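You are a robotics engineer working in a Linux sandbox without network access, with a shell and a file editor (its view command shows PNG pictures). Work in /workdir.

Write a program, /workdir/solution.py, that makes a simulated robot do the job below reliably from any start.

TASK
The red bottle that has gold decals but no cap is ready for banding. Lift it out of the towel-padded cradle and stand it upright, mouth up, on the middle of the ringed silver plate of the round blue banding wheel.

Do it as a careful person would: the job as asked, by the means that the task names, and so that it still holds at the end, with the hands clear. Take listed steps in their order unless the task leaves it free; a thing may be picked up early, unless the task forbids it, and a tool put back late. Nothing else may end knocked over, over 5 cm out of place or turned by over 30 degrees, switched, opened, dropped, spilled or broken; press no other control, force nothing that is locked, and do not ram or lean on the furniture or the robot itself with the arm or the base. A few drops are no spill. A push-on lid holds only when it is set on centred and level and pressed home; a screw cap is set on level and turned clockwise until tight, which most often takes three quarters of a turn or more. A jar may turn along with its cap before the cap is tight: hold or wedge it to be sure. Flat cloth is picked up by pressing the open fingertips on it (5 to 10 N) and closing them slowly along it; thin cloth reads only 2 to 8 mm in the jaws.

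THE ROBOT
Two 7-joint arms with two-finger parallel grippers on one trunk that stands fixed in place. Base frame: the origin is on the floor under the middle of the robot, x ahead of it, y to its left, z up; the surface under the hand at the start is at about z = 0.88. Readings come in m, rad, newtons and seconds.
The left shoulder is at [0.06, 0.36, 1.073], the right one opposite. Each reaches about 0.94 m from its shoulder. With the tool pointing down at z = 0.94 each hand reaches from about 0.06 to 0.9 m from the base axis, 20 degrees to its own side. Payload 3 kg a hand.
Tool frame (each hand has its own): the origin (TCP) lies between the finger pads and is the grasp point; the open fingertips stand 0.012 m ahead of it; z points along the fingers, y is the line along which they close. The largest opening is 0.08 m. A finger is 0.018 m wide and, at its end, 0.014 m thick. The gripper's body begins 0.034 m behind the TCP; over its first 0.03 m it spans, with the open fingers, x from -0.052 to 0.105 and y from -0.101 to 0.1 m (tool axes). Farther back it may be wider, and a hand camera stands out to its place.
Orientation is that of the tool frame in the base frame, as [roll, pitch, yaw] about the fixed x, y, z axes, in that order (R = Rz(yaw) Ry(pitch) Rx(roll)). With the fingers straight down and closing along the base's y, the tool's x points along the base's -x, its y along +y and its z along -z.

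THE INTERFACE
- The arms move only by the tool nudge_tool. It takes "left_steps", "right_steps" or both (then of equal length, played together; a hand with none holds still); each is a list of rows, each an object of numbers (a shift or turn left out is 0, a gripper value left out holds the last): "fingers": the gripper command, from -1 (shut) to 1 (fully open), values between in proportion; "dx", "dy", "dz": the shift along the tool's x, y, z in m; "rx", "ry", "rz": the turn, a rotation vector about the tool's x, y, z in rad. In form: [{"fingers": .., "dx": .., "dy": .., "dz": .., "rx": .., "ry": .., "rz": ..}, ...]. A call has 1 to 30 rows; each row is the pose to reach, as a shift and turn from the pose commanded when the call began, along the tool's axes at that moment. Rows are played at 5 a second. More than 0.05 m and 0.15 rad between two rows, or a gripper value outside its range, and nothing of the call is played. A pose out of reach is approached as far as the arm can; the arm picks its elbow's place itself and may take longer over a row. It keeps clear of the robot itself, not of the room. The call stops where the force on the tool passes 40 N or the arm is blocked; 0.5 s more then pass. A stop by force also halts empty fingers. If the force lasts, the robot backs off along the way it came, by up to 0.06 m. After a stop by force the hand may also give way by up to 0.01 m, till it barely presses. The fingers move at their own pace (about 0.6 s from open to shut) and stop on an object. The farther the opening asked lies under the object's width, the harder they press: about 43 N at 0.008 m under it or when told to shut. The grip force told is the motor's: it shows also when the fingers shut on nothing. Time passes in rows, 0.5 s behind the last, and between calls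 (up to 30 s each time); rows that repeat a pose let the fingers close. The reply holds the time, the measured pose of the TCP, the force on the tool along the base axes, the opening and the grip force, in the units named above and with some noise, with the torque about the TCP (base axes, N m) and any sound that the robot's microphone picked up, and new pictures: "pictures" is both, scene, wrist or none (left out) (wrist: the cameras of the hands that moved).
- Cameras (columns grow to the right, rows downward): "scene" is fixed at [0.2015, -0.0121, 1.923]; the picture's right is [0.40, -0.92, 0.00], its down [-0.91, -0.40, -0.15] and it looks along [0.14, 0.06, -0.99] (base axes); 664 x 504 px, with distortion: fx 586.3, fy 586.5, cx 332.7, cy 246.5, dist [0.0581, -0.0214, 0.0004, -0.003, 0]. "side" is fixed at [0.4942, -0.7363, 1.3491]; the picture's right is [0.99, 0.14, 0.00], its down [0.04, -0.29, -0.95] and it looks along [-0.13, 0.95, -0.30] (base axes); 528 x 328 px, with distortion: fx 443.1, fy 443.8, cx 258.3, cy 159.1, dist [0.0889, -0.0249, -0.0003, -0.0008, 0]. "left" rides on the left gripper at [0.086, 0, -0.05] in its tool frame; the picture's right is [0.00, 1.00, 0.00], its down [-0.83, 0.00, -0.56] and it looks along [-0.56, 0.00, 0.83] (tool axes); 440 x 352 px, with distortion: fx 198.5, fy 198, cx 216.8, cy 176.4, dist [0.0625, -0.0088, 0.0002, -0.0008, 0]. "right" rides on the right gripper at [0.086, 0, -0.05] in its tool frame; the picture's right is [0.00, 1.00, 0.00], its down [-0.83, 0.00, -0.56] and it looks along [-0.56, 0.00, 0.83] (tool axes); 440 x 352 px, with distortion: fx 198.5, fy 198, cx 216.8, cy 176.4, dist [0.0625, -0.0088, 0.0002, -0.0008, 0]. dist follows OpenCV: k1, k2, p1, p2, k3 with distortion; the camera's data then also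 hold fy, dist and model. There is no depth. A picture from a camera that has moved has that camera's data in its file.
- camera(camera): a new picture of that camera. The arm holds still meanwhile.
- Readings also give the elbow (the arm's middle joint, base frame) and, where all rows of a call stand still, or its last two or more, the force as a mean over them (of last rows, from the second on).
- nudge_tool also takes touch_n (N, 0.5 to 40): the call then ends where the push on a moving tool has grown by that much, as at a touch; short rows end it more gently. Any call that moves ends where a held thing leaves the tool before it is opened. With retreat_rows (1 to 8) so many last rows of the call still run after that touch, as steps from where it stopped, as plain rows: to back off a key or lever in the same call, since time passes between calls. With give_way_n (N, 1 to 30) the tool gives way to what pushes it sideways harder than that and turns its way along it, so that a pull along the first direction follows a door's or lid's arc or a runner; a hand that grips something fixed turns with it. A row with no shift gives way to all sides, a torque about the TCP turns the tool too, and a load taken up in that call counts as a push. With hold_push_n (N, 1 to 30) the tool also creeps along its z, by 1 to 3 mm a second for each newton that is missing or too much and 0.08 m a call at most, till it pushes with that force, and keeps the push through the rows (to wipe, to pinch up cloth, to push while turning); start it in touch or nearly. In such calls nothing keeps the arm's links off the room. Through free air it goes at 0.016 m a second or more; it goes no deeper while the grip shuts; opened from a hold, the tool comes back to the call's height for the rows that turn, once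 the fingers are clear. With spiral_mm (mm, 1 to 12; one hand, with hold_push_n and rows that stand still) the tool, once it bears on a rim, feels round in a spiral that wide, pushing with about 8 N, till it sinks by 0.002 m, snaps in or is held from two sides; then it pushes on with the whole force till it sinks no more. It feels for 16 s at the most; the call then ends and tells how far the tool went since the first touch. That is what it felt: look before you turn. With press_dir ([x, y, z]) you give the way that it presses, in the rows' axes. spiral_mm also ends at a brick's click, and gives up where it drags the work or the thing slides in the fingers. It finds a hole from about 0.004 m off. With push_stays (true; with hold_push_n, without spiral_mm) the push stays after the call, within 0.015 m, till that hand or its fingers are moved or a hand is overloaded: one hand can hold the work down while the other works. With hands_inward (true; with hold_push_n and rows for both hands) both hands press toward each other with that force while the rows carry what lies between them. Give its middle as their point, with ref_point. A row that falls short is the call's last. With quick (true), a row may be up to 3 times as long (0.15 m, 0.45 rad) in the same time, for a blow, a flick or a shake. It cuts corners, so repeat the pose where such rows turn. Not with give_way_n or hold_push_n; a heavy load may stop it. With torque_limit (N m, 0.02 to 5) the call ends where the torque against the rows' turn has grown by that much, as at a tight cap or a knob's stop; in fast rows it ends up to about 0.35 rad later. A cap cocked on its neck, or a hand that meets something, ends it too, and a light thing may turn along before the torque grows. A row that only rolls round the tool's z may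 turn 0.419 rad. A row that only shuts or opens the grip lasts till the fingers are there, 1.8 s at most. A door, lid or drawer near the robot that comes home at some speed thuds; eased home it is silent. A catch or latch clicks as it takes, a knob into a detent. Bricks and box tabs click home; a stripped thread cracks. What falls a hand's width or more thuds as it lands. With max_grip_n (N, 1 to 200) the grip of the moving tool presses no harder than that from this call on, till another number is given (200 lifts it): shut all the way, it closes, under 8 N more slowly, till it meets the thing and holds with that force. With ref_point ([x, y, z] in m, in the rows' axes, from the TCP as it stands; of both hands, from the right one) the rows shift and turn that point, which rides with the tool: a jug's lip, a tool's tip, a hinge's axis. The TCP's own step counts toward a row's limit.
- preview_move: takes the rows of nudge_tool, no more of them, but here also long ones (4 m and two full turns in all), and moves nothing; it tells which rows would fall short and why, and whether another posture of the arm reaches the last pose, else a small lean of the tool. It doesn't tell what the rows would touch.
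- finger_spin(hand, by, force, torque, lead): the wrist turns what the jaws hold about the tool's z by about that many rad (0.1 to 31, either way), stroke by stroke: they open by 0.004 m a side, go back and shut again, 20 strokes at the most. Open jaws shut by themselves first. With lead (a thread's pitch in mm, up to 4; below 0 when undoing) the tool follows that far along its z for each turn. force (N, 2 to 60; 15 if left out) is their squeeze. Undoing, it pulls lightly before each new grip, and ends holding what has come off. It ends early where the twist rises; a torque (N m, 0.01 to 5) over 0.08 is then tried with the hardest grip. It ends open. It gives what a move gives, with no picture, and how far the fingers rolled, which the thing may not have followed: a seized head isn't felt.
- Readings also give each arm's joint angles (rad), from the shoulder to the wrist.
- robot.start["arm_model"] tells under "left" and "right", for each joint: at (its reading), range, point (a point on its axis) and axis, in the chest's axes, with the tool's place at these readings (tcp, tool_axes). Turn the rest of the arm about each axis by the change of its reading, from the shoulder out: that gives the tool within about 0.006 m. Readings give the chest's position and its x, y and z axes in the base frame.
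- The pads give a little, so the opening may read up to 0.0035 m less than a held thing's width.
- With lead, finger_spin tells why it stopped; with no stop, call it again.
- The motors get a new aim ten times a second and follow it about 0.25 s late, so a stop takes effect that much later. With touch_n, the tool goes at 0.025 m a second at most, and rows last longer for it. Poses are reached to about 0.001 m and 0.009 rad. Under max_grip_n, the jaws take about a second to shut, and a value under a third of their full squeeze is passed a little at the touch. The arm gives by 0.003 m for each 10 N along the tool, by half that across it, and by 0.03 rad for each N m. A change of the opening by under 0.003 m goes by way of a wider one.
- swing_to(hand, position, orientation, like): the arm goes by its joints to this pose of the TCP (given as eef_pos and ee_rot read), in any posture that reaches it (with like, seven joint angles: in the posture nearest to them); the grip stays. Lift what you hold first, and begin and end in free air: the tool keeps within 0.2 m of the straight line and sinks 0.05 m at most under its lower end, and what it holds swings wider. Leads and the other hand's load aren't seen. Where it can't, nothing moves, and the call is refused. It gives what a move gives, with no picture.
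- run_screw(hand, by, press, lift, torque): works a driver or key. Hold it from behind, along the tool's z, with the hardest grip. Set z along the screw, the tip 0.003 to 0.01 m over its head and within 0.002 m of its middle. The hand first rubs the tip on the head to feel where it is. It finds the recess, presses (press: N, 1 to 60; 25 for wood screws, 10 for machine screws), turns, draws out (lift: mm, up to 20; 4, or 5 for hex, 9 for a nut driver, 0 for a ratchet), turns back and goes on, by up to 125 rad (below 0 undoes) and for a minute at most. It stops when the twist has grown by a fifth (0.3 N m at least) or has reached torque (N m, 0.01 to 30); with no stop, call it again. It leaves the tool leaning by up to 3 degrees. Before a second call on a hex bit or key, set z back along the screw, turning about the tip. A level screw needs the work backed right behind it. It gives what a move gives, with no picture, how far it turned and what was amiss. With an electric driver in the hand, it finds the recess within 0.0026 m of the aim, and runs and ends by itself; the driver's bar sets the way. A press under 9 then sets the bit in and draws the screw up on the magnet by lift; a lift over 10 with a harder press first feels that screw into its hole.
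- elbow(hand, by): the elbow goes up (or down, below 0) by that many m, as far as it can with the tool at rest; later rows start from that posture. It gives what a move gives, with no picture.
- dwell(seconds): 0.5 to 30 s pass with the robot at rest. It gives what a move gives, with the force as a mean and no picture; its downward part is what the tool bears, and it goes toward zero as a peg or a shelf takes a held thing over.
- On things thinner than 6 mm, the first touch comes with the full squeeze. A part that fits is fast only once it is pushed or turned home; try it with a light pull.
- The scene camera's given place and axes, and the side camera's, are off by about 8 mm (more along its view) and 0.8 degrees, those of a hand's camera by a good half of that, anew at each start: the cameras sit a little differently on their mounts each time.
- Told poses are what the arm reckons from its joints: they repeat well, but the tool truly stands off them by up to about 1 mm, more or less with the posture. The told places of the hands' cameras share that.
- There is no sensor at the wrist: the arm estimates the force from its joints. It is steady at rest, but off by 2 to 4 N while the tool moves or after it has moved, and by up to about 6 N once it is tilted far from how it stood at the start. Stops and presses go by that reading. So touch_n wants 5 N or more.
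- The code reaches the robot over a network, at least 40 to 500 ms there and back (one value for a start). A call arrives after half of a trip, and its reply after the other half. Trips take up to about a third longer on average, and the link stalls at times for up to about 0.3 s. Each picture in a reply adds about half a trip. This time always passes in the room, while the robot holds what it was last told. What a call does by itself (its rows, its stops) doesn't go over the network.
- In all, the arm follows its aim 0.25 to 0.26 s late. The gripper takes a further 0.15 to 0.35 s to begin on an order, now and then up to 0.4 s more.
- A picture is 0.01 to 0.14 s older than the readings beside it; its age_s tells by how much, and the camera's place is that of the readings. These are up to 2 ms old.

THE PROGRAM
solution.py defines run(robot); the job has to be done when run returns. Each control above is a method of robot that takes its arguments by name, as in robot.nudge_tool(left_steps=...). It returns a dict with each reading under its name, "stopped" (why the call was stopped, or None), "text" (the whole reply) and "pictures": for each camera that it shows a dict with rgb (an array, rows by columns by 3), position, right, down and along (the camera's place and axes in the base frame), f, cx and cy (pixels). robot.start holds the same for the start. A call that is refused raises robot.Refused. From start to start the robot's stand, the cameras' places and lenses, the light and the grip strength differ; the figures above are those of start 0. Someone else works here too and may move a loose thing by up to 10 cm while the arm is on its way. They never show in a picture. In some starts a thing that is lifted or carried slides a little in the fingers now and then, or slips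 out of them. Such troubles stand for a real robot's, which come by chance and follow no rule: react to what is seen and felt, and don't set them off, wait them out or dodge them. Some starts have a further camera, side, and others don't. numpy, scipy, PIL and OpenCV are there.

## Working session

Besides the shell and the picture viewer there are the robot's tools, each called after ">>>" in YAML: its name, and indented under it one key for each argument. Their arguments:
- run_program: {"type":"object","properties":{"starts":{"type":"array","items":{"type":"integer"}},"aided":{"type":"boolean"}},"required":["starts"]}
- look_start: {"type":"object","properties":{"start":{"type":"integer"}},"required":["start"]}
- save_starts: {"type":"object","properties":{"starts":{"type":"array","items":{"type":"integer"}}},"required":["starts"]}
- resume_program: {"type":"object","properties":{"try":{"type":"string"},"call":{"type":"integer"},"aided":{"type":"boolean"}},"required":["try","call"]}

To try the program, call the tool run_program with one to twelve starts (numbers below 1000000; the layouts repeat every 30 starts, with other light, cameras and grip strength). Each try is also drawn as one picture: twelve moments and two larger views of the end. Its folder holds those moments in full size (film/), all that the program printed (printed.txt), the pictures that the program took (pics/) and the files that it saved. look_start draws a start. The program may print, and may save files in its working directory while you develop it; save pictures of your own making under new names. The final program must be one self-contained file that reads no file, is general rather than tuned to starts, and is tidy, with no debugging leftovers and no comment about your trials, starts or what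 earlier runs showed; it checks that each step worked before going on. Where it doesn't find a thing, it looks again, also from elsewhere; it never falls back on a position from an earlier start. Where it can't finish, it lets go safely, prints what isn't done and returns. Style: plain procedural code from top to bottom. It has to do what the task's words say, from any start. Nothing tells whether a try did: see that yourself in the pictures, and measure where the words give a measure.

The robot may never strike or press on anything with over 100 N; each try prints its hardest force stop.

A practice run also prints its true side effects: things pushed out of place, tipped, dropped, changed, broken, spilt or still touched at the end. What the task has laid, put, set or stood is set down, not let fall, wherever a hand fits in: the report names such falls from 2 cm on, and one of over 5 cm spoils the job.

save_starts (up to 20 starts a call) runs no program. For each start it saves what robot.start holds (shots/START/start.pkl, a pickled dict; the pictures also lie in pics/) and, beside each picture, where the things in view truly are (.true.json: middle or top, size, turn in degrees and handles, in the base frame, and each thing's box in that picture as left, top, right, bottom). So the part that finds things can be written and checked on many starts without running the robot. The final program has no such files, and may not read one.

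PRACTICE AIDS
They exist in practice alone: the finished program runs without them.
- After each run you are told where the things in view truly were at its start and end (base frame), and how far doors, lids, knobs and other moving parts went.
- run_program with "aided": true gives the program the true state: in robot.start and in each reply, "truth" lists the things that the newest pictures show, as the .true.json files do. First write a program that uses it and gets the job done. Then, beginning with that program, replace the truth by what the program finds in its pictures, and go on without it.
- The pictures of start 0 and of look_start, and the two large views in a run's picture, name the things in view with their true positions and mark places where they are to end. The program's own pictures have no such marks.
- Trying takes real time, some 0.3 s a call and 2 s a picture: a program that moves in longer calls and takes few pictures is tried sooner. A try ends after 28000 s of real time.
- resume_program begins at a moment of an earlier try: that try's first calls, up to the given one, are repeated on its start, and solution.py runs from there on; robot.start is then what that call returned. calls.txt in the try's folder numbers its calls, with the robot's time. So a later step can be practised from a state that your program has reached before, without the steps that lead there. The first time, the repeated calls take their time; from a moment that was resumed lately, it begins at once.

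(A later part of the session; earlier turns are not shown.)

```bash
cd /workdir && cat dev/see.py
```

```text
"""Lift the decorated red bottle out of its cradle and stand it on the banding wheel.

The right hand carries the bottle. The left hand only lends its camera: it measures the wheel and
watches how the bottle sits in the jaws. Measuring from several sides also corrects how the hands'
cameras sit on their mounts. A step that fails its check raises RuntimeError, and run tries anew.
"""
import cv2
import numpy as np
from scipy.signal import fftconvolve
from scipy.spatial.transform import Rotation

UP = np.array([0.0, 0.0, 1.0])
BENCH_Z = 0.88
BENCH_X, BENCH_Y = (0.15, 0.95), (-0.65, 0.70)   # the part of the bench that is searched
CARRY_Z = BENCH_Z + 0.215                        # a bottle gripped this high clears cradle and trays
CLEAR_Z = BENCH_Z + 0.30                         # an empty hand this high clears all on the bench

# The bottle's red body: its radius at each height over the foot.
BODY_H = np.array([0.0015, 0.030, 0.060, 0.090, 0.114, 0.146, 0.161, 0.170, 0.179])
BODY_R = np.array([0.0330, 0.0359, 0.0377, 0.0390, 0.0401, 0.0410, 0.0395, 0.0338, 0.0134])
MIDDLE_H = 0.09    # a bottle's pose is this point of its axis, and the axis from foot to mouth
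GRIP_H = 0.08      # higher up the bottle is too wide for the jaws, lower down it swivels in them
MOUTH_H = 0.195

PLATE_R, RINGS_R = 0.0895, 0.072
PLATE_OVER_BENCH = 0.06

# A hand's camera in the tool's frame, and how far it may sit off that (m and rad, its own axes).
CAMERA_PLACE = np.array([0.086, 0.0, -0.05])
CAMERA_LOOK = np.array([-0.5636, 0.0, 0.826])
MOUNT_DOUBT = np.array([0.004, 0.004, 0.008, 0.008, 0.008, 0.008])


# ---------------------------------------------------------------- geometry

def unit(v):
    v = np.asarray(v, float)
    return v / np.linalg.norm(v, axis=-1, keepdims=True)


def frame(z, x):
    """Right-handed axes (as columns) with this z, and an x as near to the given one as can be."""
    z = unit(z)
    x = unit(np.asarray(x, float) - z * np.dot(x, z))
    return np.column_stack([x, np.cross(z, x), z])


def frame_round(z):
    return frame(z, np.eye(3)[np.argmin(np.abs(z))])


def turn(vector):
    return cv2.Rodrigues(np.asarray(vector, float))[0]


def angle_between(a, b):
    return np.arccos(np.clip(np.dot(unit(a), unit(b)), -1, 1))


def turn_onto(a, b):
    """The rotation vector of the shortest turn that brings direction a onto b."""
    return angle_between(a, b) * unit(np.cross(a, b) + 1e-12)


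def over_bench(point):
    return (BENCH_X[0] < point[0] < BENCH_X[1] and BENCH_Y[0] < point[1] < BENCH_Y[1]
            and -0.04 < point[2] - BENCH_Z < 0.25)


# ---------------------------------------------------------------- cameras

def prepared(pic, mount):
    """A picture with its colour cast taken out, tied to the correction of its camera's mount."""
    rgb = pic["rgb"].astype(np.float32)
    high, low = rgb.max(2), rgb.min(2)
    grey = rgb[(high > 50) & (high < 240) & (low > 0.7 * high)]
    if len(grey) > 1000:
        cast = np.median(grey / grey.mean(1, keepdims=True), axis=0)
        rgb = np.where(low[..., None] > 245, rgb, rgb / cast)
    return dict(pic, rgb=rgb, mount=mount)


def camera_pose(pic, mount=None):
    """Place and axes of a picture's camera, corrected for how it sits on its mount."""
    mount = pic["mount"] if mount is None else mount
    axes = np.column_stack([pic["right"], pic["down"], pic["along"]])
    return pic["position"] + axes @ mount[:3], axes @ turn(mount[3:])


def project(pic, points, mount=None):
    """Pixels of points in the base frame; those behind the camera land far outside the picture."""
    origin, axes = camera_pose(pic, mount)
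    local = (np.asarray(points) - origin) @ axes
    depth = np.maximum(local[..., 2], 1e-6)
    x, y = np.clip(local[..., 0] / depth, -1.6, 1.6), np.clip(local[..., 1] / depth, -1.6, 1.6)
    k1, k2, p1, p2, k3 = pic.get("dist", np.zeros(5))
    r2 = x * x + y * y
    gain = 1 + r2 * (k1 + r2 * (k2 + r2 * k3))
    u = x * gain + 2 * p1 * x * y + p2 * (r2 + 2 * x * x)
    v = y * gain + 2 * p2 * x * y + p1 * (r2 + 2 * y * y)
    return np.stack([pic["f"] * u + pic["cx"], pic.get("fy", pic["f"]) * v + pic["cy"]], -1)


def rays(pic, pixels):
    matrix = np.array([[pic["f"], 0, pic["cx"]], [0, pic.get("fy", pic["f"]), pic["cy"]], [0, 0, 1]])
    flat = cv2.undistortPoints(np.asarray(pixels, float).reshape(-1, 1, 2), matrix,
                               np.asarray(pic.get("dist", np.zeros(5)), float)).reshape(-1, 2)
    return unit(np.column_stack([flat, np.ones(len(flat))])) @ camera_pose(pic)[1].T


def in_picture(pic, pixels, margin=2):
    height, width = pic["rgb"].shape[:2]
    u, v = pixels[..., 0], pixels[..., 1]
    return (u >= margin) & (v >= margin) & (u < width - margin - 1) & (v < height - margin - 1)


def colours_at(pic, pixels):
    pixels = pixels.astype(np.float32)
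    return cv2.remap(pic["rgb"], pixels[..., 0], pixels[..., 1], cv2.INTER_LINEAR,
                     borderMode=cv2.BORDER_REPLICATE)


def redness(rgb):
    r, g, b = np.moveaxis(rgb, -1, 0)
    return (r - np.maximum(g, b)) / (r + 20)


def is_gold(rgb):
    r, g, b = np.moveaxis(rgb, -1, 0)
    return (r - b > 0.27 * (r + 20)) & (g - b > 0.06 * (r + 20)) & (r > 1.08 * g)


def is_blue(rgb):
    r, g, b = np.moveaxis(rgb, -1, 0)
    return (b - r > 0.3 * (b + 10)) & (b > 1.08 * g) & (g > 0.9 * r)


# ---------------------------------------------------------------- seeing the bottle

def standing_at(foot):
    return {"middle": foot + MIDDLE_H * UP, "axis": UP}


def point_of(bottle, height):
    return bottle["middle"] + (height - MIDDLE_H) * bottle["axis"]


def outline(pic, middle, axes):
    """The body's outline in a picture: its points in the bottle's frame, their pixels and outward normals."""
    around = np.linspace(0, 2 * np.pi, 90, endpoint=False)
    body = np.column_stack([np.outer(BODY_R, np.cos(around)).ravel(), np.outer(BODY_R, np.sin(around)).ravel(),
                            np.repeat(BODY_H - MIDDLE_H, len(around))])
    sight = middle + body @ axes.T - camera_pose(pic)[0]
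    local = sight @ frame_round(sight[np.argmin(np.linalg.norm(sight, axis=1))])
    flat = local[:, :2] / np.maximum(local[:, 2:], 1e-4)
    ring = body[cv2.convexHull(flat.astype(np.float32), returnPoints=False)[:, 0]]
    ring = np.vstack([ring, ring[:1]])
    length = np.r_[0, np.cumsum(np.linalg.norm(np.diff(ring, axis=0), axis=1))]
    at = np.linspace(0, length[-1], 180, endpoint=False)
    points = np.column_stack([np.interp(at, length, ring[:, k]) for k in range(3)])
    pixels = project(pic, middle + points @ axes.T)
    tangent = np.roll(pixels, -1, 0) - np.roll(pixels, 1, 0) + 1e-9
    seen = in_picture(pic, pixels, 3)
    return points[seen], pixels[seen], unit(np.column_stack([tangent[:, 1], -tangent[:, 0]]))[seen]


def red_edges(pic, pixels, normals, span):
    """How many pixels along each normal the bottle's colours end, and whether that end is a clear one."""
    offsets = np.arange(-span - 5, span + 5.01, 0.5)
    rgb = colours_at(pic, pixels[:, None] + offsets[:, None] * normals[:, None])
    red = redness(rgb)
    inside = np.where(is_gold(rgb), 0.5, np.clip((red - 0.17) / 0.1, -1, 1))
    end = np.argmax(np.cumsum(inside, 1), 1)
    row, near = np.arange(len(pixels))[:, None], np.clip(end, 7, len(offsets) - 10)[:, None]
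    # The red pales toward the rim, so the edge is the sharpest step in colour near that end.
    window, tone = near + np.arange(-3, 6), np.sqrt(rgb + 5)
    step = np.linalg.norm(tone[row, window + 1] - tone[row, window - 1], axis=2)
    weight = np.maximum(step - 0.7 * step.max(1, keepdims=True), 1e-9)
    clear = ((end == near[:, 0]) & (step.max(1) > 0.6) & (red[row, near - np.arange(8)].max(1) > 0.25)
             & (inside[row, near + 8][:, 0] < 0))
    return (weight * offsets[window]).sum(1) / weight.sum(1), clear


def fit_bottle(pics, bottle, reach, jaws=None, calibrate=False):
    """Fit the body's outline to the red edges that lie within `reach` metres of it in pictures of one camera.

    Held in jaws that close along `jaws`, the bottle can slide and swivel but stays centred. With
    `calibrate`, the camera's mount is corrected too. Gives the pose and the outline's matched share.
    """
    if jaws is None:
        axes, doubt = frame_round(bottle["axis"]), (0.04, 0.04, 0.04, 0.15, 0.15)
    else:
        axes, doubt = frame(bottle["axis"], jaws), (0.0003, 0.01, 0.02, 0.2, 0.005)
    spread = np.r_[doubt, MOUNT_DOUBT * (1.0 if calibrate else 0.1)]
    mount, x = pics[0]["mount"], np.zeros(len(spread))

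    def placed(x):
        return bottle["middle"] + axes @ x[:3], axes @ turn([x[3], x[4], 0])

    def misses(x, edges):
        at, turned = placed(x)
        return np.concatenate([np.sum((project(pic, at + points @ turned.T, mount + x[5:]) - found) * across, 1)
                               for pic, points, found, across in edges])

    for shrink in (1, 1, 0.7, 0.5, 0.3, 0.15, 0.0, 0.0):
        at, turned = placed(x)
        edges, sampled = [], 0
        for pic in pics:
            points, pixels, normals = outline(dict(pic, mount=mount + x[5:]), at, turned)
            if len(points) < 10:
                continue
            span = int(np.clip(shrink * reach * pic["f"] / np.linalg.norm(at - pic["position"]), 3, 40))
            offset, clear = red_edges(pic, pixels, normals, span)
            found = pixels + offset[:, None] * normals
            edges.append((pic, points[clear], found[clear], normals[clear] / (0.2 * span)))
            sampled += len(points)
        if sum(len(edge[1]) for edge in edges) < 15:
            return dict(bottle, matched=0.0)
        for _ in range(3):
            miss = misses(x, edges)
            slope = np.column_stack([(misses(x + 1e-5 * e, edges) - miss) / 1e-5 for e in np.eye(len(x))])
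            weighted = slope.T * 0.3 / (1 + miss ** 2)
            x = x - np.linalg.solve(weighted @ slope + np.diag(spread ** -2.0), weighted @ miss + x / spread ** 2)
    matched = np.sum(np.abs(misses(x, edges)) < 2) / sampled
    if calibrate:
        mount += x[5:]
    at, turned = placed(x)
    return {"middle": at, "axis": turned[:, 2], "matched": matched}


def bottle_stayed(pic, bottle):
    again = fit_bottle([pic], bottle, 0.008)
    return again["matched"] > 0.45 and np.linalg.norm(again["middle"] - bottle["middle"]) < 0.008


def bottle_guesses(pic, contour):
    """Poses, lying either way round or standing, that would give a red patch of this shape."""
    sight = rays(pic, contour)
    view = frame_round(sight.mean(0))
    local = sight @ view
    corners = cv2.boxPoints(cv2.minAreaRect((local[:, :2] / local[:, 2:]).astype(np.float32)))
    short, long = sorted([corners[1] - corners[0], corners[2] - corners[1]], key=np.linalg.norm)
    distance = 2 * BODY_R.max() / max(np.linalg.norm(short), 1e-3)
    centre = camera_pose(pic)[0] + distance * view @ np.r_[corners.mean(0), 1]
    if not over_bench(np.r_[centre[:2], np.clip(BENCH_Z, centre[2] - 0.15, centre[2] + 0.15)]):
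        return []
    level = unit(np.cross(view[:, :2] @ short, UP) + 1e-9)
    guesses = [{"middle": centre, "axis": UP}]
    for axis in (unit(level + 0.15 * UP), unit(-level + 0.15 * UP)):
        foreshortening = max(np.linalg.norm(np.cross(axis, view[:, 2])), 0.5)
        half = min(0.5 * distance * np.linalg.norm(long) / foreshortening, 0.1)
        guesses.append({"middle": centre + (half + MIDDLE_H - BODY_H[-1]) * axis, "axis": axis})
    return guesses


def appearance(pic, bottle):
    """Whether a bottle is red with gold decals and without a gold cap, and whether it lies on the blue towel."""
    axes = frame_round(bottle["axis"])
    mask = np.zeros(pic["rgb"].shape[:2], np.uint8)
    cv2.fillConvexPoly(mask, cv2.convexHull(np.round(outline(pic, bottle["middle"], axes)[1]).astype(np.int32)), 1)
    width = int(np.clip(0.02 * pic["f"] / np.linalg.norm(bottle["middle"] - pic["position"]), 2, 30))
    within = pic["rgb"][cv2.erode(mask, np.ones((3, 3))) > 0]
    round_about = pic["rgb"][cv2.dilate(mask, np.ones((2 * width + 1,) * 2)) > mask]
    if min(len(within), len(round_about)) == 0:
        return False, False
    mouth = point_of(bottle, MOUTH_H) + 0.007 * (np.indices((3, 3, 3)).reshape(3, -1).T - 1)
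    capped = is_gold(colours_at(pic, project(pic, mouth)[None])).mean() > 0.75
    decorated = np.mean(redness(within) > 0.3) > 0.4 and is_gold(within).mean() > 0.015
    return decorated and not capped, is_blue(round_about).mean() > 0.05


def spot_bottles(pic):
    """The decorated bottles without a cap that a picture shows on the bench, the clearest first."""
    red = cv2.morphologyEx((redness(pic["rgb"]) > 0.35).astype(np.uint8), cv2.MORPH_OPEN, np.ones((2, 2)))
    red = cv2.morphologyEx(red, cv2.MORPH_CLOSE, np.ones((5, 5)))
    patches = sorted(cv2.findContours(red, cv2.RETR_EXTERNAL, cv2.CHAIN_APPROX_NONE)[0], key=cv2.contourArea)
    bottles = []
    for patch in patches[-6:]:
        guesses = bottle_guesses(pic, patch) if cv2.contourArea(patch) > 250 else []
        if not guesses:
            continue
        bottle = max((fit_bottle([pic], guess, 0.03) for guess in guesses), key=lambda fit: fit["matched"])
        if bottle["matched"] > 0.5 and over_bench(bottle["middle"]):
            wanted, on_towel = appearance(pic, bottle)
            if wanted:
                bottles.append(dict(bottle, on_towel=on_towel))
    return sorted(bottles, key=lambda bottle: -bottle["matched"])


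# ---------------------------------------------------------------- seeing the wheel

def level_edges(pic, xs, ys, z):
    """The picture's edges on a level grid, as complex numbers: up to 1 long, at twice the edge's angle."""
    x, y = np.meshgrid(xs, ys)
    pixels = project(pic, np.stack([x, y, np.full_like(x, z)], -1))
    rgb = colours_at(pic, pixels)
    grey = cv2.GaussianBlur(np.log(rgb.mean(2) + 15), (0, 0), 1.0)
    edge = (cv2.Scharr(grey, -1, 1, 0) + 1j * cv2.Scharr(grey, -1, 0, 1)) / (32 * (xs[1] - xs[0]))
    usable = cv2.erode((in_picture(pic, pixels) & (redness(rgb) < 0.25)).astype(np.uint8), np.ones((5, 5)))
    return usable * edge ** 2 / (np.abs(edge) ** 2 + 8.0 ** 2)


def roundness(edges, step, inner, outer):
    """For each point of the grid, how well the edges between these radii run round it."""
    span = step * np.arange(-round(outer / step) - 1, round(outer / step) + 2)
    spoke = span[None] + 1j * span[:, None]
    band = np.clip(np.minimum(np.abs(spoke) - inner, outer - np.abs(spoke)) / step + 0.5, 0, 1)
    return fftconvolve(edges, band * np.exp(-2j * np.angle(spoke)), mode="same").real / band.sum()


def spot_rings(pic, z):
    """The middle of the plate's rings on the level z, or None if the picture shows no such rings."""
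    xs, ys = np.arange(*BENCH_X, 0.002), np.arange(*BENCH_Y, 0.002)
    score = roundness(level_edges(pic, xs, ys, z), 0.002, 0.008, RINGS_R)
    row, column = np.unravel_index(np.argmax(score), score.shape)
    return np.array([xs[column], ys[row], z]) if score.max() > 0.38 else None


def spot_plate(pic, z):
    """The plate's middle, told by its rim: a circle about the rings with no edges just outside it."""
    rings = spot_rings(pic, z)
    if rings is None:
        raise RuntimeError("the plate's rings do not show")
    span = np.linspace(-0.125, 0.125, 251)
    edges = level_edges(pic, rings[0] + span, rings[1] + span, z)
    sizes = np.linspace(0.94, 1.06, 13)
    score = np.array([roundness(edges, 0.001, r - 0.002, r + 0.002) - roundness(edges, 0.001, r + 0.006, r + 0.012)
                      for r in PLATE_R * sizes])
    score[:, np.hypot(span[None], span[:, None]) > 0.015] = 0
    if score.max() < 0.35:
        raise RuntimeError("the plate's rim does not show")
    size, row, column = np.unravel_index(np.argmax(score), score.shape)
    origin = camera_pose(pic)[0]
    return origin + (rings + [span[column], span[row], 0] - origin) / sizes[size]


def triangulate(pics, points, z):
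    """The point, at about height z, that one camera saw at these places; corrects that camera's mount."""
    rows = [np.hstack([np.zeros((6, 3)), np.diag(1 / MOUNT_DOUBT)]), np.eye(9)[2:3] / 0.005]
    wanted = [np.zeros(6), [z / 0.005]]
    for pic, point in zip(pics, points):
        origin, axes = camera_pose(pic)
        local = (point - origin) @ axes
        weights = (frame_round(local) / [0.0015, 0.0015, 0.01]).T
        rows.append(weights @ np.hstack([axes.T, -np.eye(3), np.cross(np.eye(3), local)]))
        wanted.append(weights @ (point @ axes))
    rows, wanted = np.vstack(rows), np.concatenate(wanted)
    x = np.linalg.lstsq(rows, wanted, rcond=None)[0]
    if np.abs(rows @ x - wanted).max() > 4:
        raise RuntimeError("the views of the wheel do not agree")
    pics[0]["mount"] += x[3:]
    return x[:3]


def plate_stayed(pic, plate):
    """Whether the plate, even if half hidden, still lies where it did in the picture kept with it."""
    x, y, z = plate["middle"]
    span, wide = np.linspace(-0.1, 0.1, 101), np.linspace(-0.22, 0.22, 221)
    before = level_edges(plate["pic"], x + span, y + span, z) * (np.hypot(span[None], span[:, None]) < PLATE_R + 0.004)
    score = fftconvolve(level_edges(pic, x + wide, y + wide, z), before[::-1, ::-1].conj(), mode="valid").real
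    centre = len(score) // 2
    in_place = score[centre - 1:centre + 2, centre - 1:centre + 2].max()
    return in_place > max(0.95 * score.max(), 0.12 * np.sum(np.abs(before) ** 2))
```

```bash
cd /workdir && cat dev/act.py && cat dev/spy.py && cat dev/mk.sh
```

```text
# ---------------------------------------------------------------- moving and looking

def command(rig, name, **arguments):
    """Call the robot and keep its readings; gives why the call was stopped, or None."""
    reply = getattr(rig["robot"], name)(**arguments)
    rig["now"].update(reply)
    return reply["stopped"]


def picture(rig, camera):
    command(rig, "camera", camera=camera)
    return prepared(rig["now"]["pictures"][camera], rig["mounts"][camera])


def tool_pose(rig, hand):
    axes = Rotation.from_euler("xyz", rig["now"][hand + "_ee_rot"]).as_matrix()
    return np.array(rig["now"][hand + "_eef_pos"]), axes


def tool_down(heading):
    return frame(-UP, [np.cos(heading), np.sin(heading), 0])


def tool_level(bearing):
    return frame([np.cos(bearing), np.sin(bearing), 0], UP)


def middle_heading(rig, hand, position):
    """The heading of a downward tool at which the wrist is in the middle of its range."""
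    arm = rig["robot"].start["arm_model"][hand]
    outward = position - np.array(arm["point"][1]) - rig["now"]["chest position"]
    sense = -np.sign(np.dot(arm["axis"][6], arm["tool_axes"][2]))
    return np.arctan2(outward[1], outward[0]) + np.pi + sense * np.mean(arm["range"][6])


def attitude(rig, hand, position, axes):
    """The tool's heading, counted as the wrist can turn to it, and its lean away from straight down."""
    lean = turn_onto(axes.T @ -UP, UP)
    down = axes @ turn(-lean)
    middle = middle_heading(rig, hand, position)
    return np.r_[middle + (np.arctan2(down[1, 0], down[0, 0]) - middle + np.pi) % (2 * np.pi) - np.pi, lean]


def row_to(rig, hand, position, axes):
    here, here_axes = tool_pose(rig, hand)
    change = np.r_[(position - here) @ here_axes, Rotation.from_matrix(here_axes.T @ axes).as_rotvec()]
    return dict(zip(("dx", "dy", "dz", "rx", "ry", "rz"), change.tolist()))


def move(rig, hand, position, axes=None, step=0.035, swing=0.12, **options):
    """Go along a straight line, `step` m and `swing` rad a row at most; gives why it stopped, or None."""
    here, here_axes = tool_pose(rig, hand)
    first = attitude(rig, hand, here, here_axes)
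    last = first if axes is None else attitude(rig, hand, position, axes)
    turning = abs(last[0] - first[0]) + np.linalg.norm(last[1:] - first[1:])
    count = int(max(np.linalg.norm(position - here) / step, turning / swing)) + 1
    way = list(zip(np.linspace(here, position, count + 1), np.linspace(first, last, count + 1)))[1:]
    rows = [row_to(rig, hand, at, tool_down(turned[0]) @ turn(turned[1:])) for at, turned in way[:20]]
    stopped = command(rig, "nudge_tool", **{hand + "_steps": rows}, **options)
    if stopped or count == len(rows) or np.linalg.norm(tool_pose(rig, hand)[0] - way[len(rows) - 1][0]) > step:
        return stopped
    return move(rig, hand, position, axes, step, swing, **options)


def travel(rig, hand, position, axes=None, **pace):
    """A move through free air, which must not be stopped."""
    stopped = move(rig, hand, position, axes, **pace)
    if stopped:
        raise RuntimeError(f"a move {stopped}")


def reach_exactly(rig, position, axes, **pace):
    """A move of the right hand through free air, with what it fell short by made up."""
    for _ in range(3):
        travel(rig, "right", position, axes, **pace)
        here, here_axes = tool_pose(rig, "right")
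        off, askew = np.linalg.norm(here - position), Rotation.from_matrix(here_axes.T @ axes).magnitude()
        if off < 0.001 and askew < 0.008:
            return
    if off > 0.004 or askew > 0.03:
        raise RuntimeError("the right hand cannot reach its pose")


def view(rig, hand, target, distance, axes):
    """Take a picture of a point with a hand's camera, from that distance and with these tool axes."""
    travel(rig, hand, target - axes @ (CAMERA_PLACE + distance * CAMERA_LOOK), axes)
    return picture(rig, hand)


def set_fingers(rig, fingers):
    command(rig, "nudge_tool", right_steps=[{"fingers": fingers}])


def jaws_on_bottle(rig):
    return 0.066 < rig["now"]["right_grip_width"] and rig["now"]["right_grip_force"] > 5


def choose_bearing(rig, position):
    """A level direction in which the right hand can both reach this point and draw back from it."""
    for bearing in np.radians([20, 30, 10, 40, 0, -20]):
        axes = tool_level(bearing)
        way = (position + 0.045 * UP, position - 0.015 * UP, position - 0.015 * UP - 0.08 * axes[:, 2])
        reply = rig["robot"].preview_move(right_steps=[row_to(rig, "right", at, axes) for at in way])
        if "fall short" not in reply["text"]:
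            return bearing
    raise RuntimeError("the right hand cannot get there from the side")


# ---------------------------------------------------------------- measuring the wheel

def find_plate(rig):
    """A first place of the plate, with the left hand going over the bench if need be."""
    for lookout in (None, (0.5, 0.5), (0.45, 0.25), (0.7, 0.35)):
        if lookout:
            travel(rig, "left", np.r_[lookout, CLEAR_Z + 0.08], tool_down(np.pi))
        for camera in ("left", "scene"):
            middle = spot_rings(picture(rig, camera), BENCH_Z + PLATE_OVER_BENCH)
            if middle is not None:
                return middle
    raise RuntimeError("the banding wheel is nowhere to be seen")


def watch(rig, middle):
    """A picture from where the left hand sees the plate and what is held over it."""
    return view(rig, "left", middle, 0.43, tool_down(np.pi / 2))


def measure_plate(rig):
    """The plate's middle from four views of the left camera, which then stays to watch it."""
    rig["mounts"]["left"] = np.zeros(6)
    middle = find_plate(rig)
    camera_down = turn(turn_onto(CAMERA_LOOK, UP))
    pics = [view(rig, "left", middle, 0.33, tool_down(4.4) @ camera_down),
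            view(rig, "left", middle, 0.35, tool_down(np.pi)),
            view(rig, "left", middle, 0.33, tool_down(1.8) @ camera_down),
            watch(rig, middle)]
    return {"middle": triangulate(pics, [spot_plate(pic, middle[2]) for pic in pics], middle[2]), "pic": pics[-1]}


# ---------------------------------------------------------------- taking the bottle

def find_bottle(rig):
    """A first pose of the bottle, with the right hand going over the bench if need be."""
    for tries, lookout in enumerate((None, (0.6, -0.35), (0.45, -0.3), (0.4, -0.05), (0.65, -0.05))):
        if lookout:
            travel(rig, "right", np.r_[lookout, CLEAR_Z + 0.08], tool_down(np.pi))
        for camera in rig["mounts"]:
            for bottle in spot_bottles(picture(rig, camera)):
                if bottle["on_towel"] or tries >= 2:
                    return bottle
    raise RuntimeError("the decorated bottle is nowhere to be seen")


def grasp_pose(rig, bottle):
    """Just under the bottle's balance point, the camera toward its mouth; from the side if it stands."""
    position, axis = point_of(bottle, GRIP_H), bottle["axis"]
    inward = tool_level(choose_bearing(rig, position))[:, 2] if axis[2] > 0.9 else -UP
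    return position, frame(inward - axis * np.dot(inward, axis), axis)


def measure_bottle(rig):
    """The bottle's pose from three views of the right camera, which ends in front of the grasp."""
    rig["mounts"]["right"] = np.zeros(6)
    bottle, pics = find_bottle(rig), []
    left = tool_pose(rig, "left")[0]
    if left[1] < bottle["middle"][1] + 0.35:
        travel(rig, "left", np.array([left[0], min(bottle["middle"][1] + 0.35, BENCH_Y[1]), left[2]]))
    for turned, distance in ((2.7, 0.30), (1.4, 0.28)):
        heading = attitude(rig, "right", *grasp_pose(rig, bottle))[0]
        heading += np.copysign(turned, middle_heading(rig, "right", bottle["middle"]) - heading)
        pics.append(view(rig, "right", bottle["middle"], distance + 0.04 * bottle["axis"][2], tool_down(heading)))
        near = [other for other in spot_bottles(pics[-1]) if np.linalg.norm(other["middle"] - bottle["middle"]) < 0.2]
        if not near:
            raise RuntimeError("the bottle was lost from sight")
        bottle = near[0]
    position, axes = grasp_pose(rig, bottle)
    position = position - 0.11 * axes[:, 2]
    travel(rig, "right", np.r_[position[:2], tool_pose(rig, "right")[0][2]], axes)
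    travel(rig, "right", position, axes)
    pics.append(picture(rig, "right"))
    bottle = fit_bottle(pics, bottle, 0.02, calibrate=True)
    if not all(bottle_stayed(pic, bottle) for pic in pics):
        raise RuntimeError("the views of the bottle do not agree")
    return bottle


def grasp(rig, bottle):
    """Bring the open jaws round the bottle till the palm touches it, and shut them."""
    position, axes = grasp_pose(rig, bottle)
    inward = axes[:, 2]
    reach_exactly(rig, position - 0.06 * inward, axes)
    if not bottle_stayed(picture(rig, "right"), bottle):
        raise RuntimeError("the bottle has moved")
    if not move(rig, "right", position - 0.02 * inward, axes, step=0.005, touch_n=8):
        move(rig, "right", position + 0.008 * inward, axes, step=0.002, touch_n=8)
    here = tool_pose(rig, "right")[0]
    if np.dot(position - here, inward) > 0.012:
        raise RuntimeError("a finger met something on the way in")
    travel(rig, "right", here - 0.002 * inward)
    set_fingers(rig, -1)
    if not jaws_on_bottle(rig):
        raise RuntimeError("the jaws did not shut on the bottle")
    rig["held"] = {"middle": np.array([MIDDLE_H - GRIP_H, 0, 0.004]), "axis": np.array([1.0, 0, 0])}
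    rig["taken_from"] = bottle, axes


# ---------------------------------------------------------------- carrying and setting down

def held_bottle(rig):
    position, axes = tool_pose(rig, "right")
    return {"middle": position + axes @ rig["held"]["middle"], "axis": axes @ rig["held"]["axis"]}


def holding_pose(rig, bottle, axes):
    """The tool's pose, near these axes, that gives the held bottle this pose."""
    axes = turn(turn_onto(axes @ rig["held"]["axis"], bottle["axis"])) @ axes
    return bottle["middle"] - axes @ rig["held"]["middle"], axes


def carry(rig, position, axes=None, step=0.02):
    move_stopped = move(rig, "right", position, axes, step=step, swing=0.08)
    if not jaws_on_bottle(rig):
        raise RuntimeError("the bottle slipped out of the jaws")
    if move_stopped:
        raise RuntimeError(f"a move {move_stopped}")


def see_in_hand(rig, pic):
    """Take from a picture how the bottle has slid or swivelled in the jaws."""
    position, axes = tool_pose(rig, "right")
    seen = fit_bottle([pic], held_bottle(rig), 0.025, jaws=axes[:, 1])
    if seen["matched"] < 0.35 or not jaws_on_bottle(rig):
        raise RuntimeError("the bottle does not show in the jaws")
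    rig["held"] = {"middle": (seen["middle"] - position) @ axes, "axis": seen["axis"] @ axes}


def lift(rig):
    carry(rig, np.r_[tool_pose(rig, "right")[0][:2], CARRY_Z], step=0.012)


def hold_upright_beside(rig, plate):
    """Lift the bottle, bring it beside the wheel with its mouth pointing ahead, and tip it upright."""
    lift(rig)
    beside = np.r_[plate["middle"][:2] + [-0.05, -0.27], CARRY_Z]
    here, axes = tool_pose(rig, "right")
    carry(rig, beside, turn(-attitude(rig, "right", here, axes)[0] * UP) @ axes)
    carry(rig, beside, tool_level(0))


def plate_picture(rig, plate):
    pic = picture(rig, "left")
    if not plate_stayed(pic, plate):
        raise RuntimeError("the wheel has moved")
    return pic


def set_down(rig, plate):
    """Bring the bottle upright over the plate's middle and lower it till it touches."""
    axes = tool_level(choose_bearing(rig, plate["middle"] + GRIP_H * UP))

    def pose_at(height):
        return holding_pose(rig, standing_at(plate["middle"] + height * UP), axes)

    carry(rig, *pose_at(0.045))
    see_in_hand(rig, plate_picture(rig, plate))
    reach_exactly(rig, *pose_at(0.04))
    move(rig, "right", *pose_at(0.012), step=0.005, touch_n=8)
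    see_in_hand(rig, plate_picture(rig, plate))
    touched = move(rig, "right", *pose_at(-0.015), step=0.002, touch_n=8)
    see_in_hand(rig, plate_picture(rig, plate))
    if not (touched and stands_on(held_bottle(rig), plate, 0.005)):
        raise RuntimeError("the bottle did not come down on the middle of the plate")


def release(rig):
    """Open, go along the bottle to where it is slimmer, and draw the jaws off it."""
    bottle = held_bottle(rig)
    set_fingers(rig, 1)
    rig["held"] = None
    here, axes = tool_pose(rig, "right")
    here = here - bottle["axis"] * max(np.dot(here - point_of(bottle, 0.066), bottle["axis"]), 0)
    travel(rig, "right", here, step=0.004)
    travel(rig, "right", here - 0.02 * axes[:, 2], step=0.003)
    travel(rig, "right", here - 0.11 * axes[:, 2] + 0.02 * UP, step=0.015)


def stands_on(bottle, plate, slack):
    off = point_of(bottle, 0) - plate["middle"]
    return angle_between(bottle["axis"], UP) < 0.08 and np.linalg.norm(off[:2]) < slack and abs(off[2]) < 0.012


def confirm(rig, plate):
    """Check with a camera of each hand that the bottle stands by itself on the plate's middle."""
    for pic in (plate_picture(rig, plate), picture(rig, "right")):
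        bottle = fit_bottle([pic], standing_at(plate["middle"]), 0.015)
        if bottle["matched"] < 0.45 or not stands_on(bottle, plate, 0.012):
            raise RuntimeError("the bottle is not seen standing on the middle of the plate")


# ---------------------------------------------------------------- after a setback

def clear_hand(rig):
    """Open the empty right hand, draw it back and raise it."""
    rig["held"] = None
    set_fingers(rig, 1)
    here, axes = tool_pose(rig, "right")
    if here[2] < CLEAR_Z - 0.02:
        move(rig, "right", here - 0.07 * axes[:, 2], step=0.01)
        move(rig, "right", np.r_[tool_pose(rig, "right")[0][:2], CLEAR_Z + 0.04])
    command(rig, "dwell", seconds=2)


def put_back(rig):
    """Lay the held bottle down where it was taken from."""
    position, axes = holding_pose(rig, *rig["taken_from"])
    lift(rig)
    carry(rig, np.r_[position[:2], CARRY_Z])
    carry(rig, np.r_[position[:2], CARRY_Z], axes)
    move(rig, "right", position - 0.005 * UP, axes, step=0.003, touch_n=8)
    release(rig)


def attempt(rig):
    """Do the job from wherever things stand now."""
    if rig["plate"] is None:
        rig["plate"] = measure_plate(rig)
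    if rig["held"] is None:
        grasp(rig, measure_bottle(rig))
    hold_upright_beside(rig, rig["plate"])
    if not plate_stayed(watch(rig, rig["plate"]["middle"]), rig["plate"]):
        rig["plate"] = measure_plate(rig)
    set_down(rig, rig["plate"])
    release(rig)
    confirm(rig, rig["plate"])


def run(robot):
    cameras = [name for name in ("scene", "side", "right", "left") if name in robot.start["pictures"]]
    rig = {"robot": robot, "now": dict(robot.start), "mounts": {name: np.zeros(6) for name in cameras},
           "plate": None, "held": None, "taken_from": None}
    for _ in range(6):
        try:
            attempt(rig)
            print("Done: the bottle stands upright on the middle of the banding wheel.")
            return
        except (RuntimeError, robot.Refused) as setback:
            print(f"Setback: {setback}.")
        if not (rig["held"] and jaws_on_bottle(rig)):
            clear_hand(rig)
    if rig["held"]:
        try:
            put_back(rig)
        except (RuntimeError, robot.Refused) as setback:
            print(f"The bottle could not be put back: {setback}.")
    print("Not done: the bottle is not confirmed to stand on the middle of the banding wheel.")


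# ======== development wrapper
import pickle, functools, traceback
np.set_printoptions(precision=4, suppress=True, linewidth=250)
_run, _LOG, _PICS, _T = run, open("log.txt", "a"), [], {}
def _w(*a):
    _LOG.write(" ".join(map(str, a)) + "\n"); _LOG.flush()
def _truth(r):
    o = ""
    for x in r.get("truth") or []:
        if x["name"] == "decorated bottle": o += f" B{x['centre']} t{x['tilt']}"; _T["b"] = np.array(x["centre"])
        if x["name"] == "banding wheel" and "top" in x: o += f" W{x['top']}"; _T["w"] = np.array(x["top"])
    return o
class _Spy:
    def __init__(s, robot):
        s._r = robot; s.start = robot.start; s.Refused = robot.Refused; s.n = 0; _w("start", _truth(robot.start))
    def __getattr__(s, name):
        def call(**k):
            r = getattr(s._r, name)(**k); s.n += 1
            if name == "camera":
                _PICS.append(dict(r["pictures"][k["camera"]], cam=k["camera"], n=s.n, truth=r.get("truth")))
                _w(s.n, "camera", k["camera"], _truth(r))
            elif name == "preview_move":
                _w(s.n, name, r["text"][:150])
            else:
                h = "left" if "left_steps" in k or k.get("hand") == "left" else "right"
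                t = r["text"]; snd = [l for l in t.split("\n") if "sound" in l.lower() or "hear" in l.lower()]
                _w(s.n, r["time_s"], name[:5], h[0], len(k.get(h + "_steps", [])), "p", r[h + "_eef_pos"], "r", r[h + "_ee_rot"],
                   *(("F", r["right_wrist_force"], "w", r["right_grip_width"], r["right_grip_force"]) if h == "right" else ()),
                   _truth(r), (r["stopped"] or "")[:110], *snd)
            return r
        return call
def _fmt(v):
    if isinstance(v, dict): return "{" + " ".join(f"{a}={np.round(b, 4) if not isinstance(b, (bool, np.bool_)) else b}" for a, b in v.items() if a != 'pic') + "}"
    if isinstance(v, list): return "[" + " ".join(map(_fmt, v)) + "]"
    return str(v)
_depth = [0]
def _trace(name, leaf):
    f = globals()[name]
    def g(*a, **k):
        if not leaf: _w("##", name)
        _depth[0] += leaf
        try: r = f(*a, **k)
        finally: _depth[0] -= leaf
        if r is not None and _depth[0] == 0: _w("   ", name, "->", _fmt(r))
        if name == "see_in_hand": _w("    held", _fmt(a[0]["held"]), "foot", point_of(held_bottle(a[0]), 0))
        if name in ("measure_plate", "measure_bottle"): _w("    mounts", {n: np.round(1000 * m, 1).tolist() for n, m in a[0]["mounts"].items() if m.any()})
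        return r
    globals()[name] = g
for _n in ("spot_bottles", "spot_plate", "spot_rings", "fit_bottle", "plate_stayed"): _trace(_n, 1)
for _n in ("measure_plate", "measure_bottle", "grasp", "hold_upright_beside", "set_down", "release", "confirm", "see_in_hand", "clear_hand", "put_back"):
    if _n in globals(): _trace(_n, 0)
def run(robot):
    try: _run(_Spy(robot))
    except Exception: _w(traceback.format_exc()); raise
    finally: pickle.dump(_PICS, open("pics.pkl", "wb"))
#!/bin/sh
cd /workdir; if [ "$1" = final ]; then cat dev/see.py dev/act.py > solution.py; else cat dev/see.py dev/act.py dev/spy.py $1 > solution.py; fi; python3 -m py_compile solution.py; python3 -m pyflakes solution.py 2>/dev/null; wc -l solution.py
```

```bash
cd /workdir && dev/mk.sh
```

```text
777 solution.py
```

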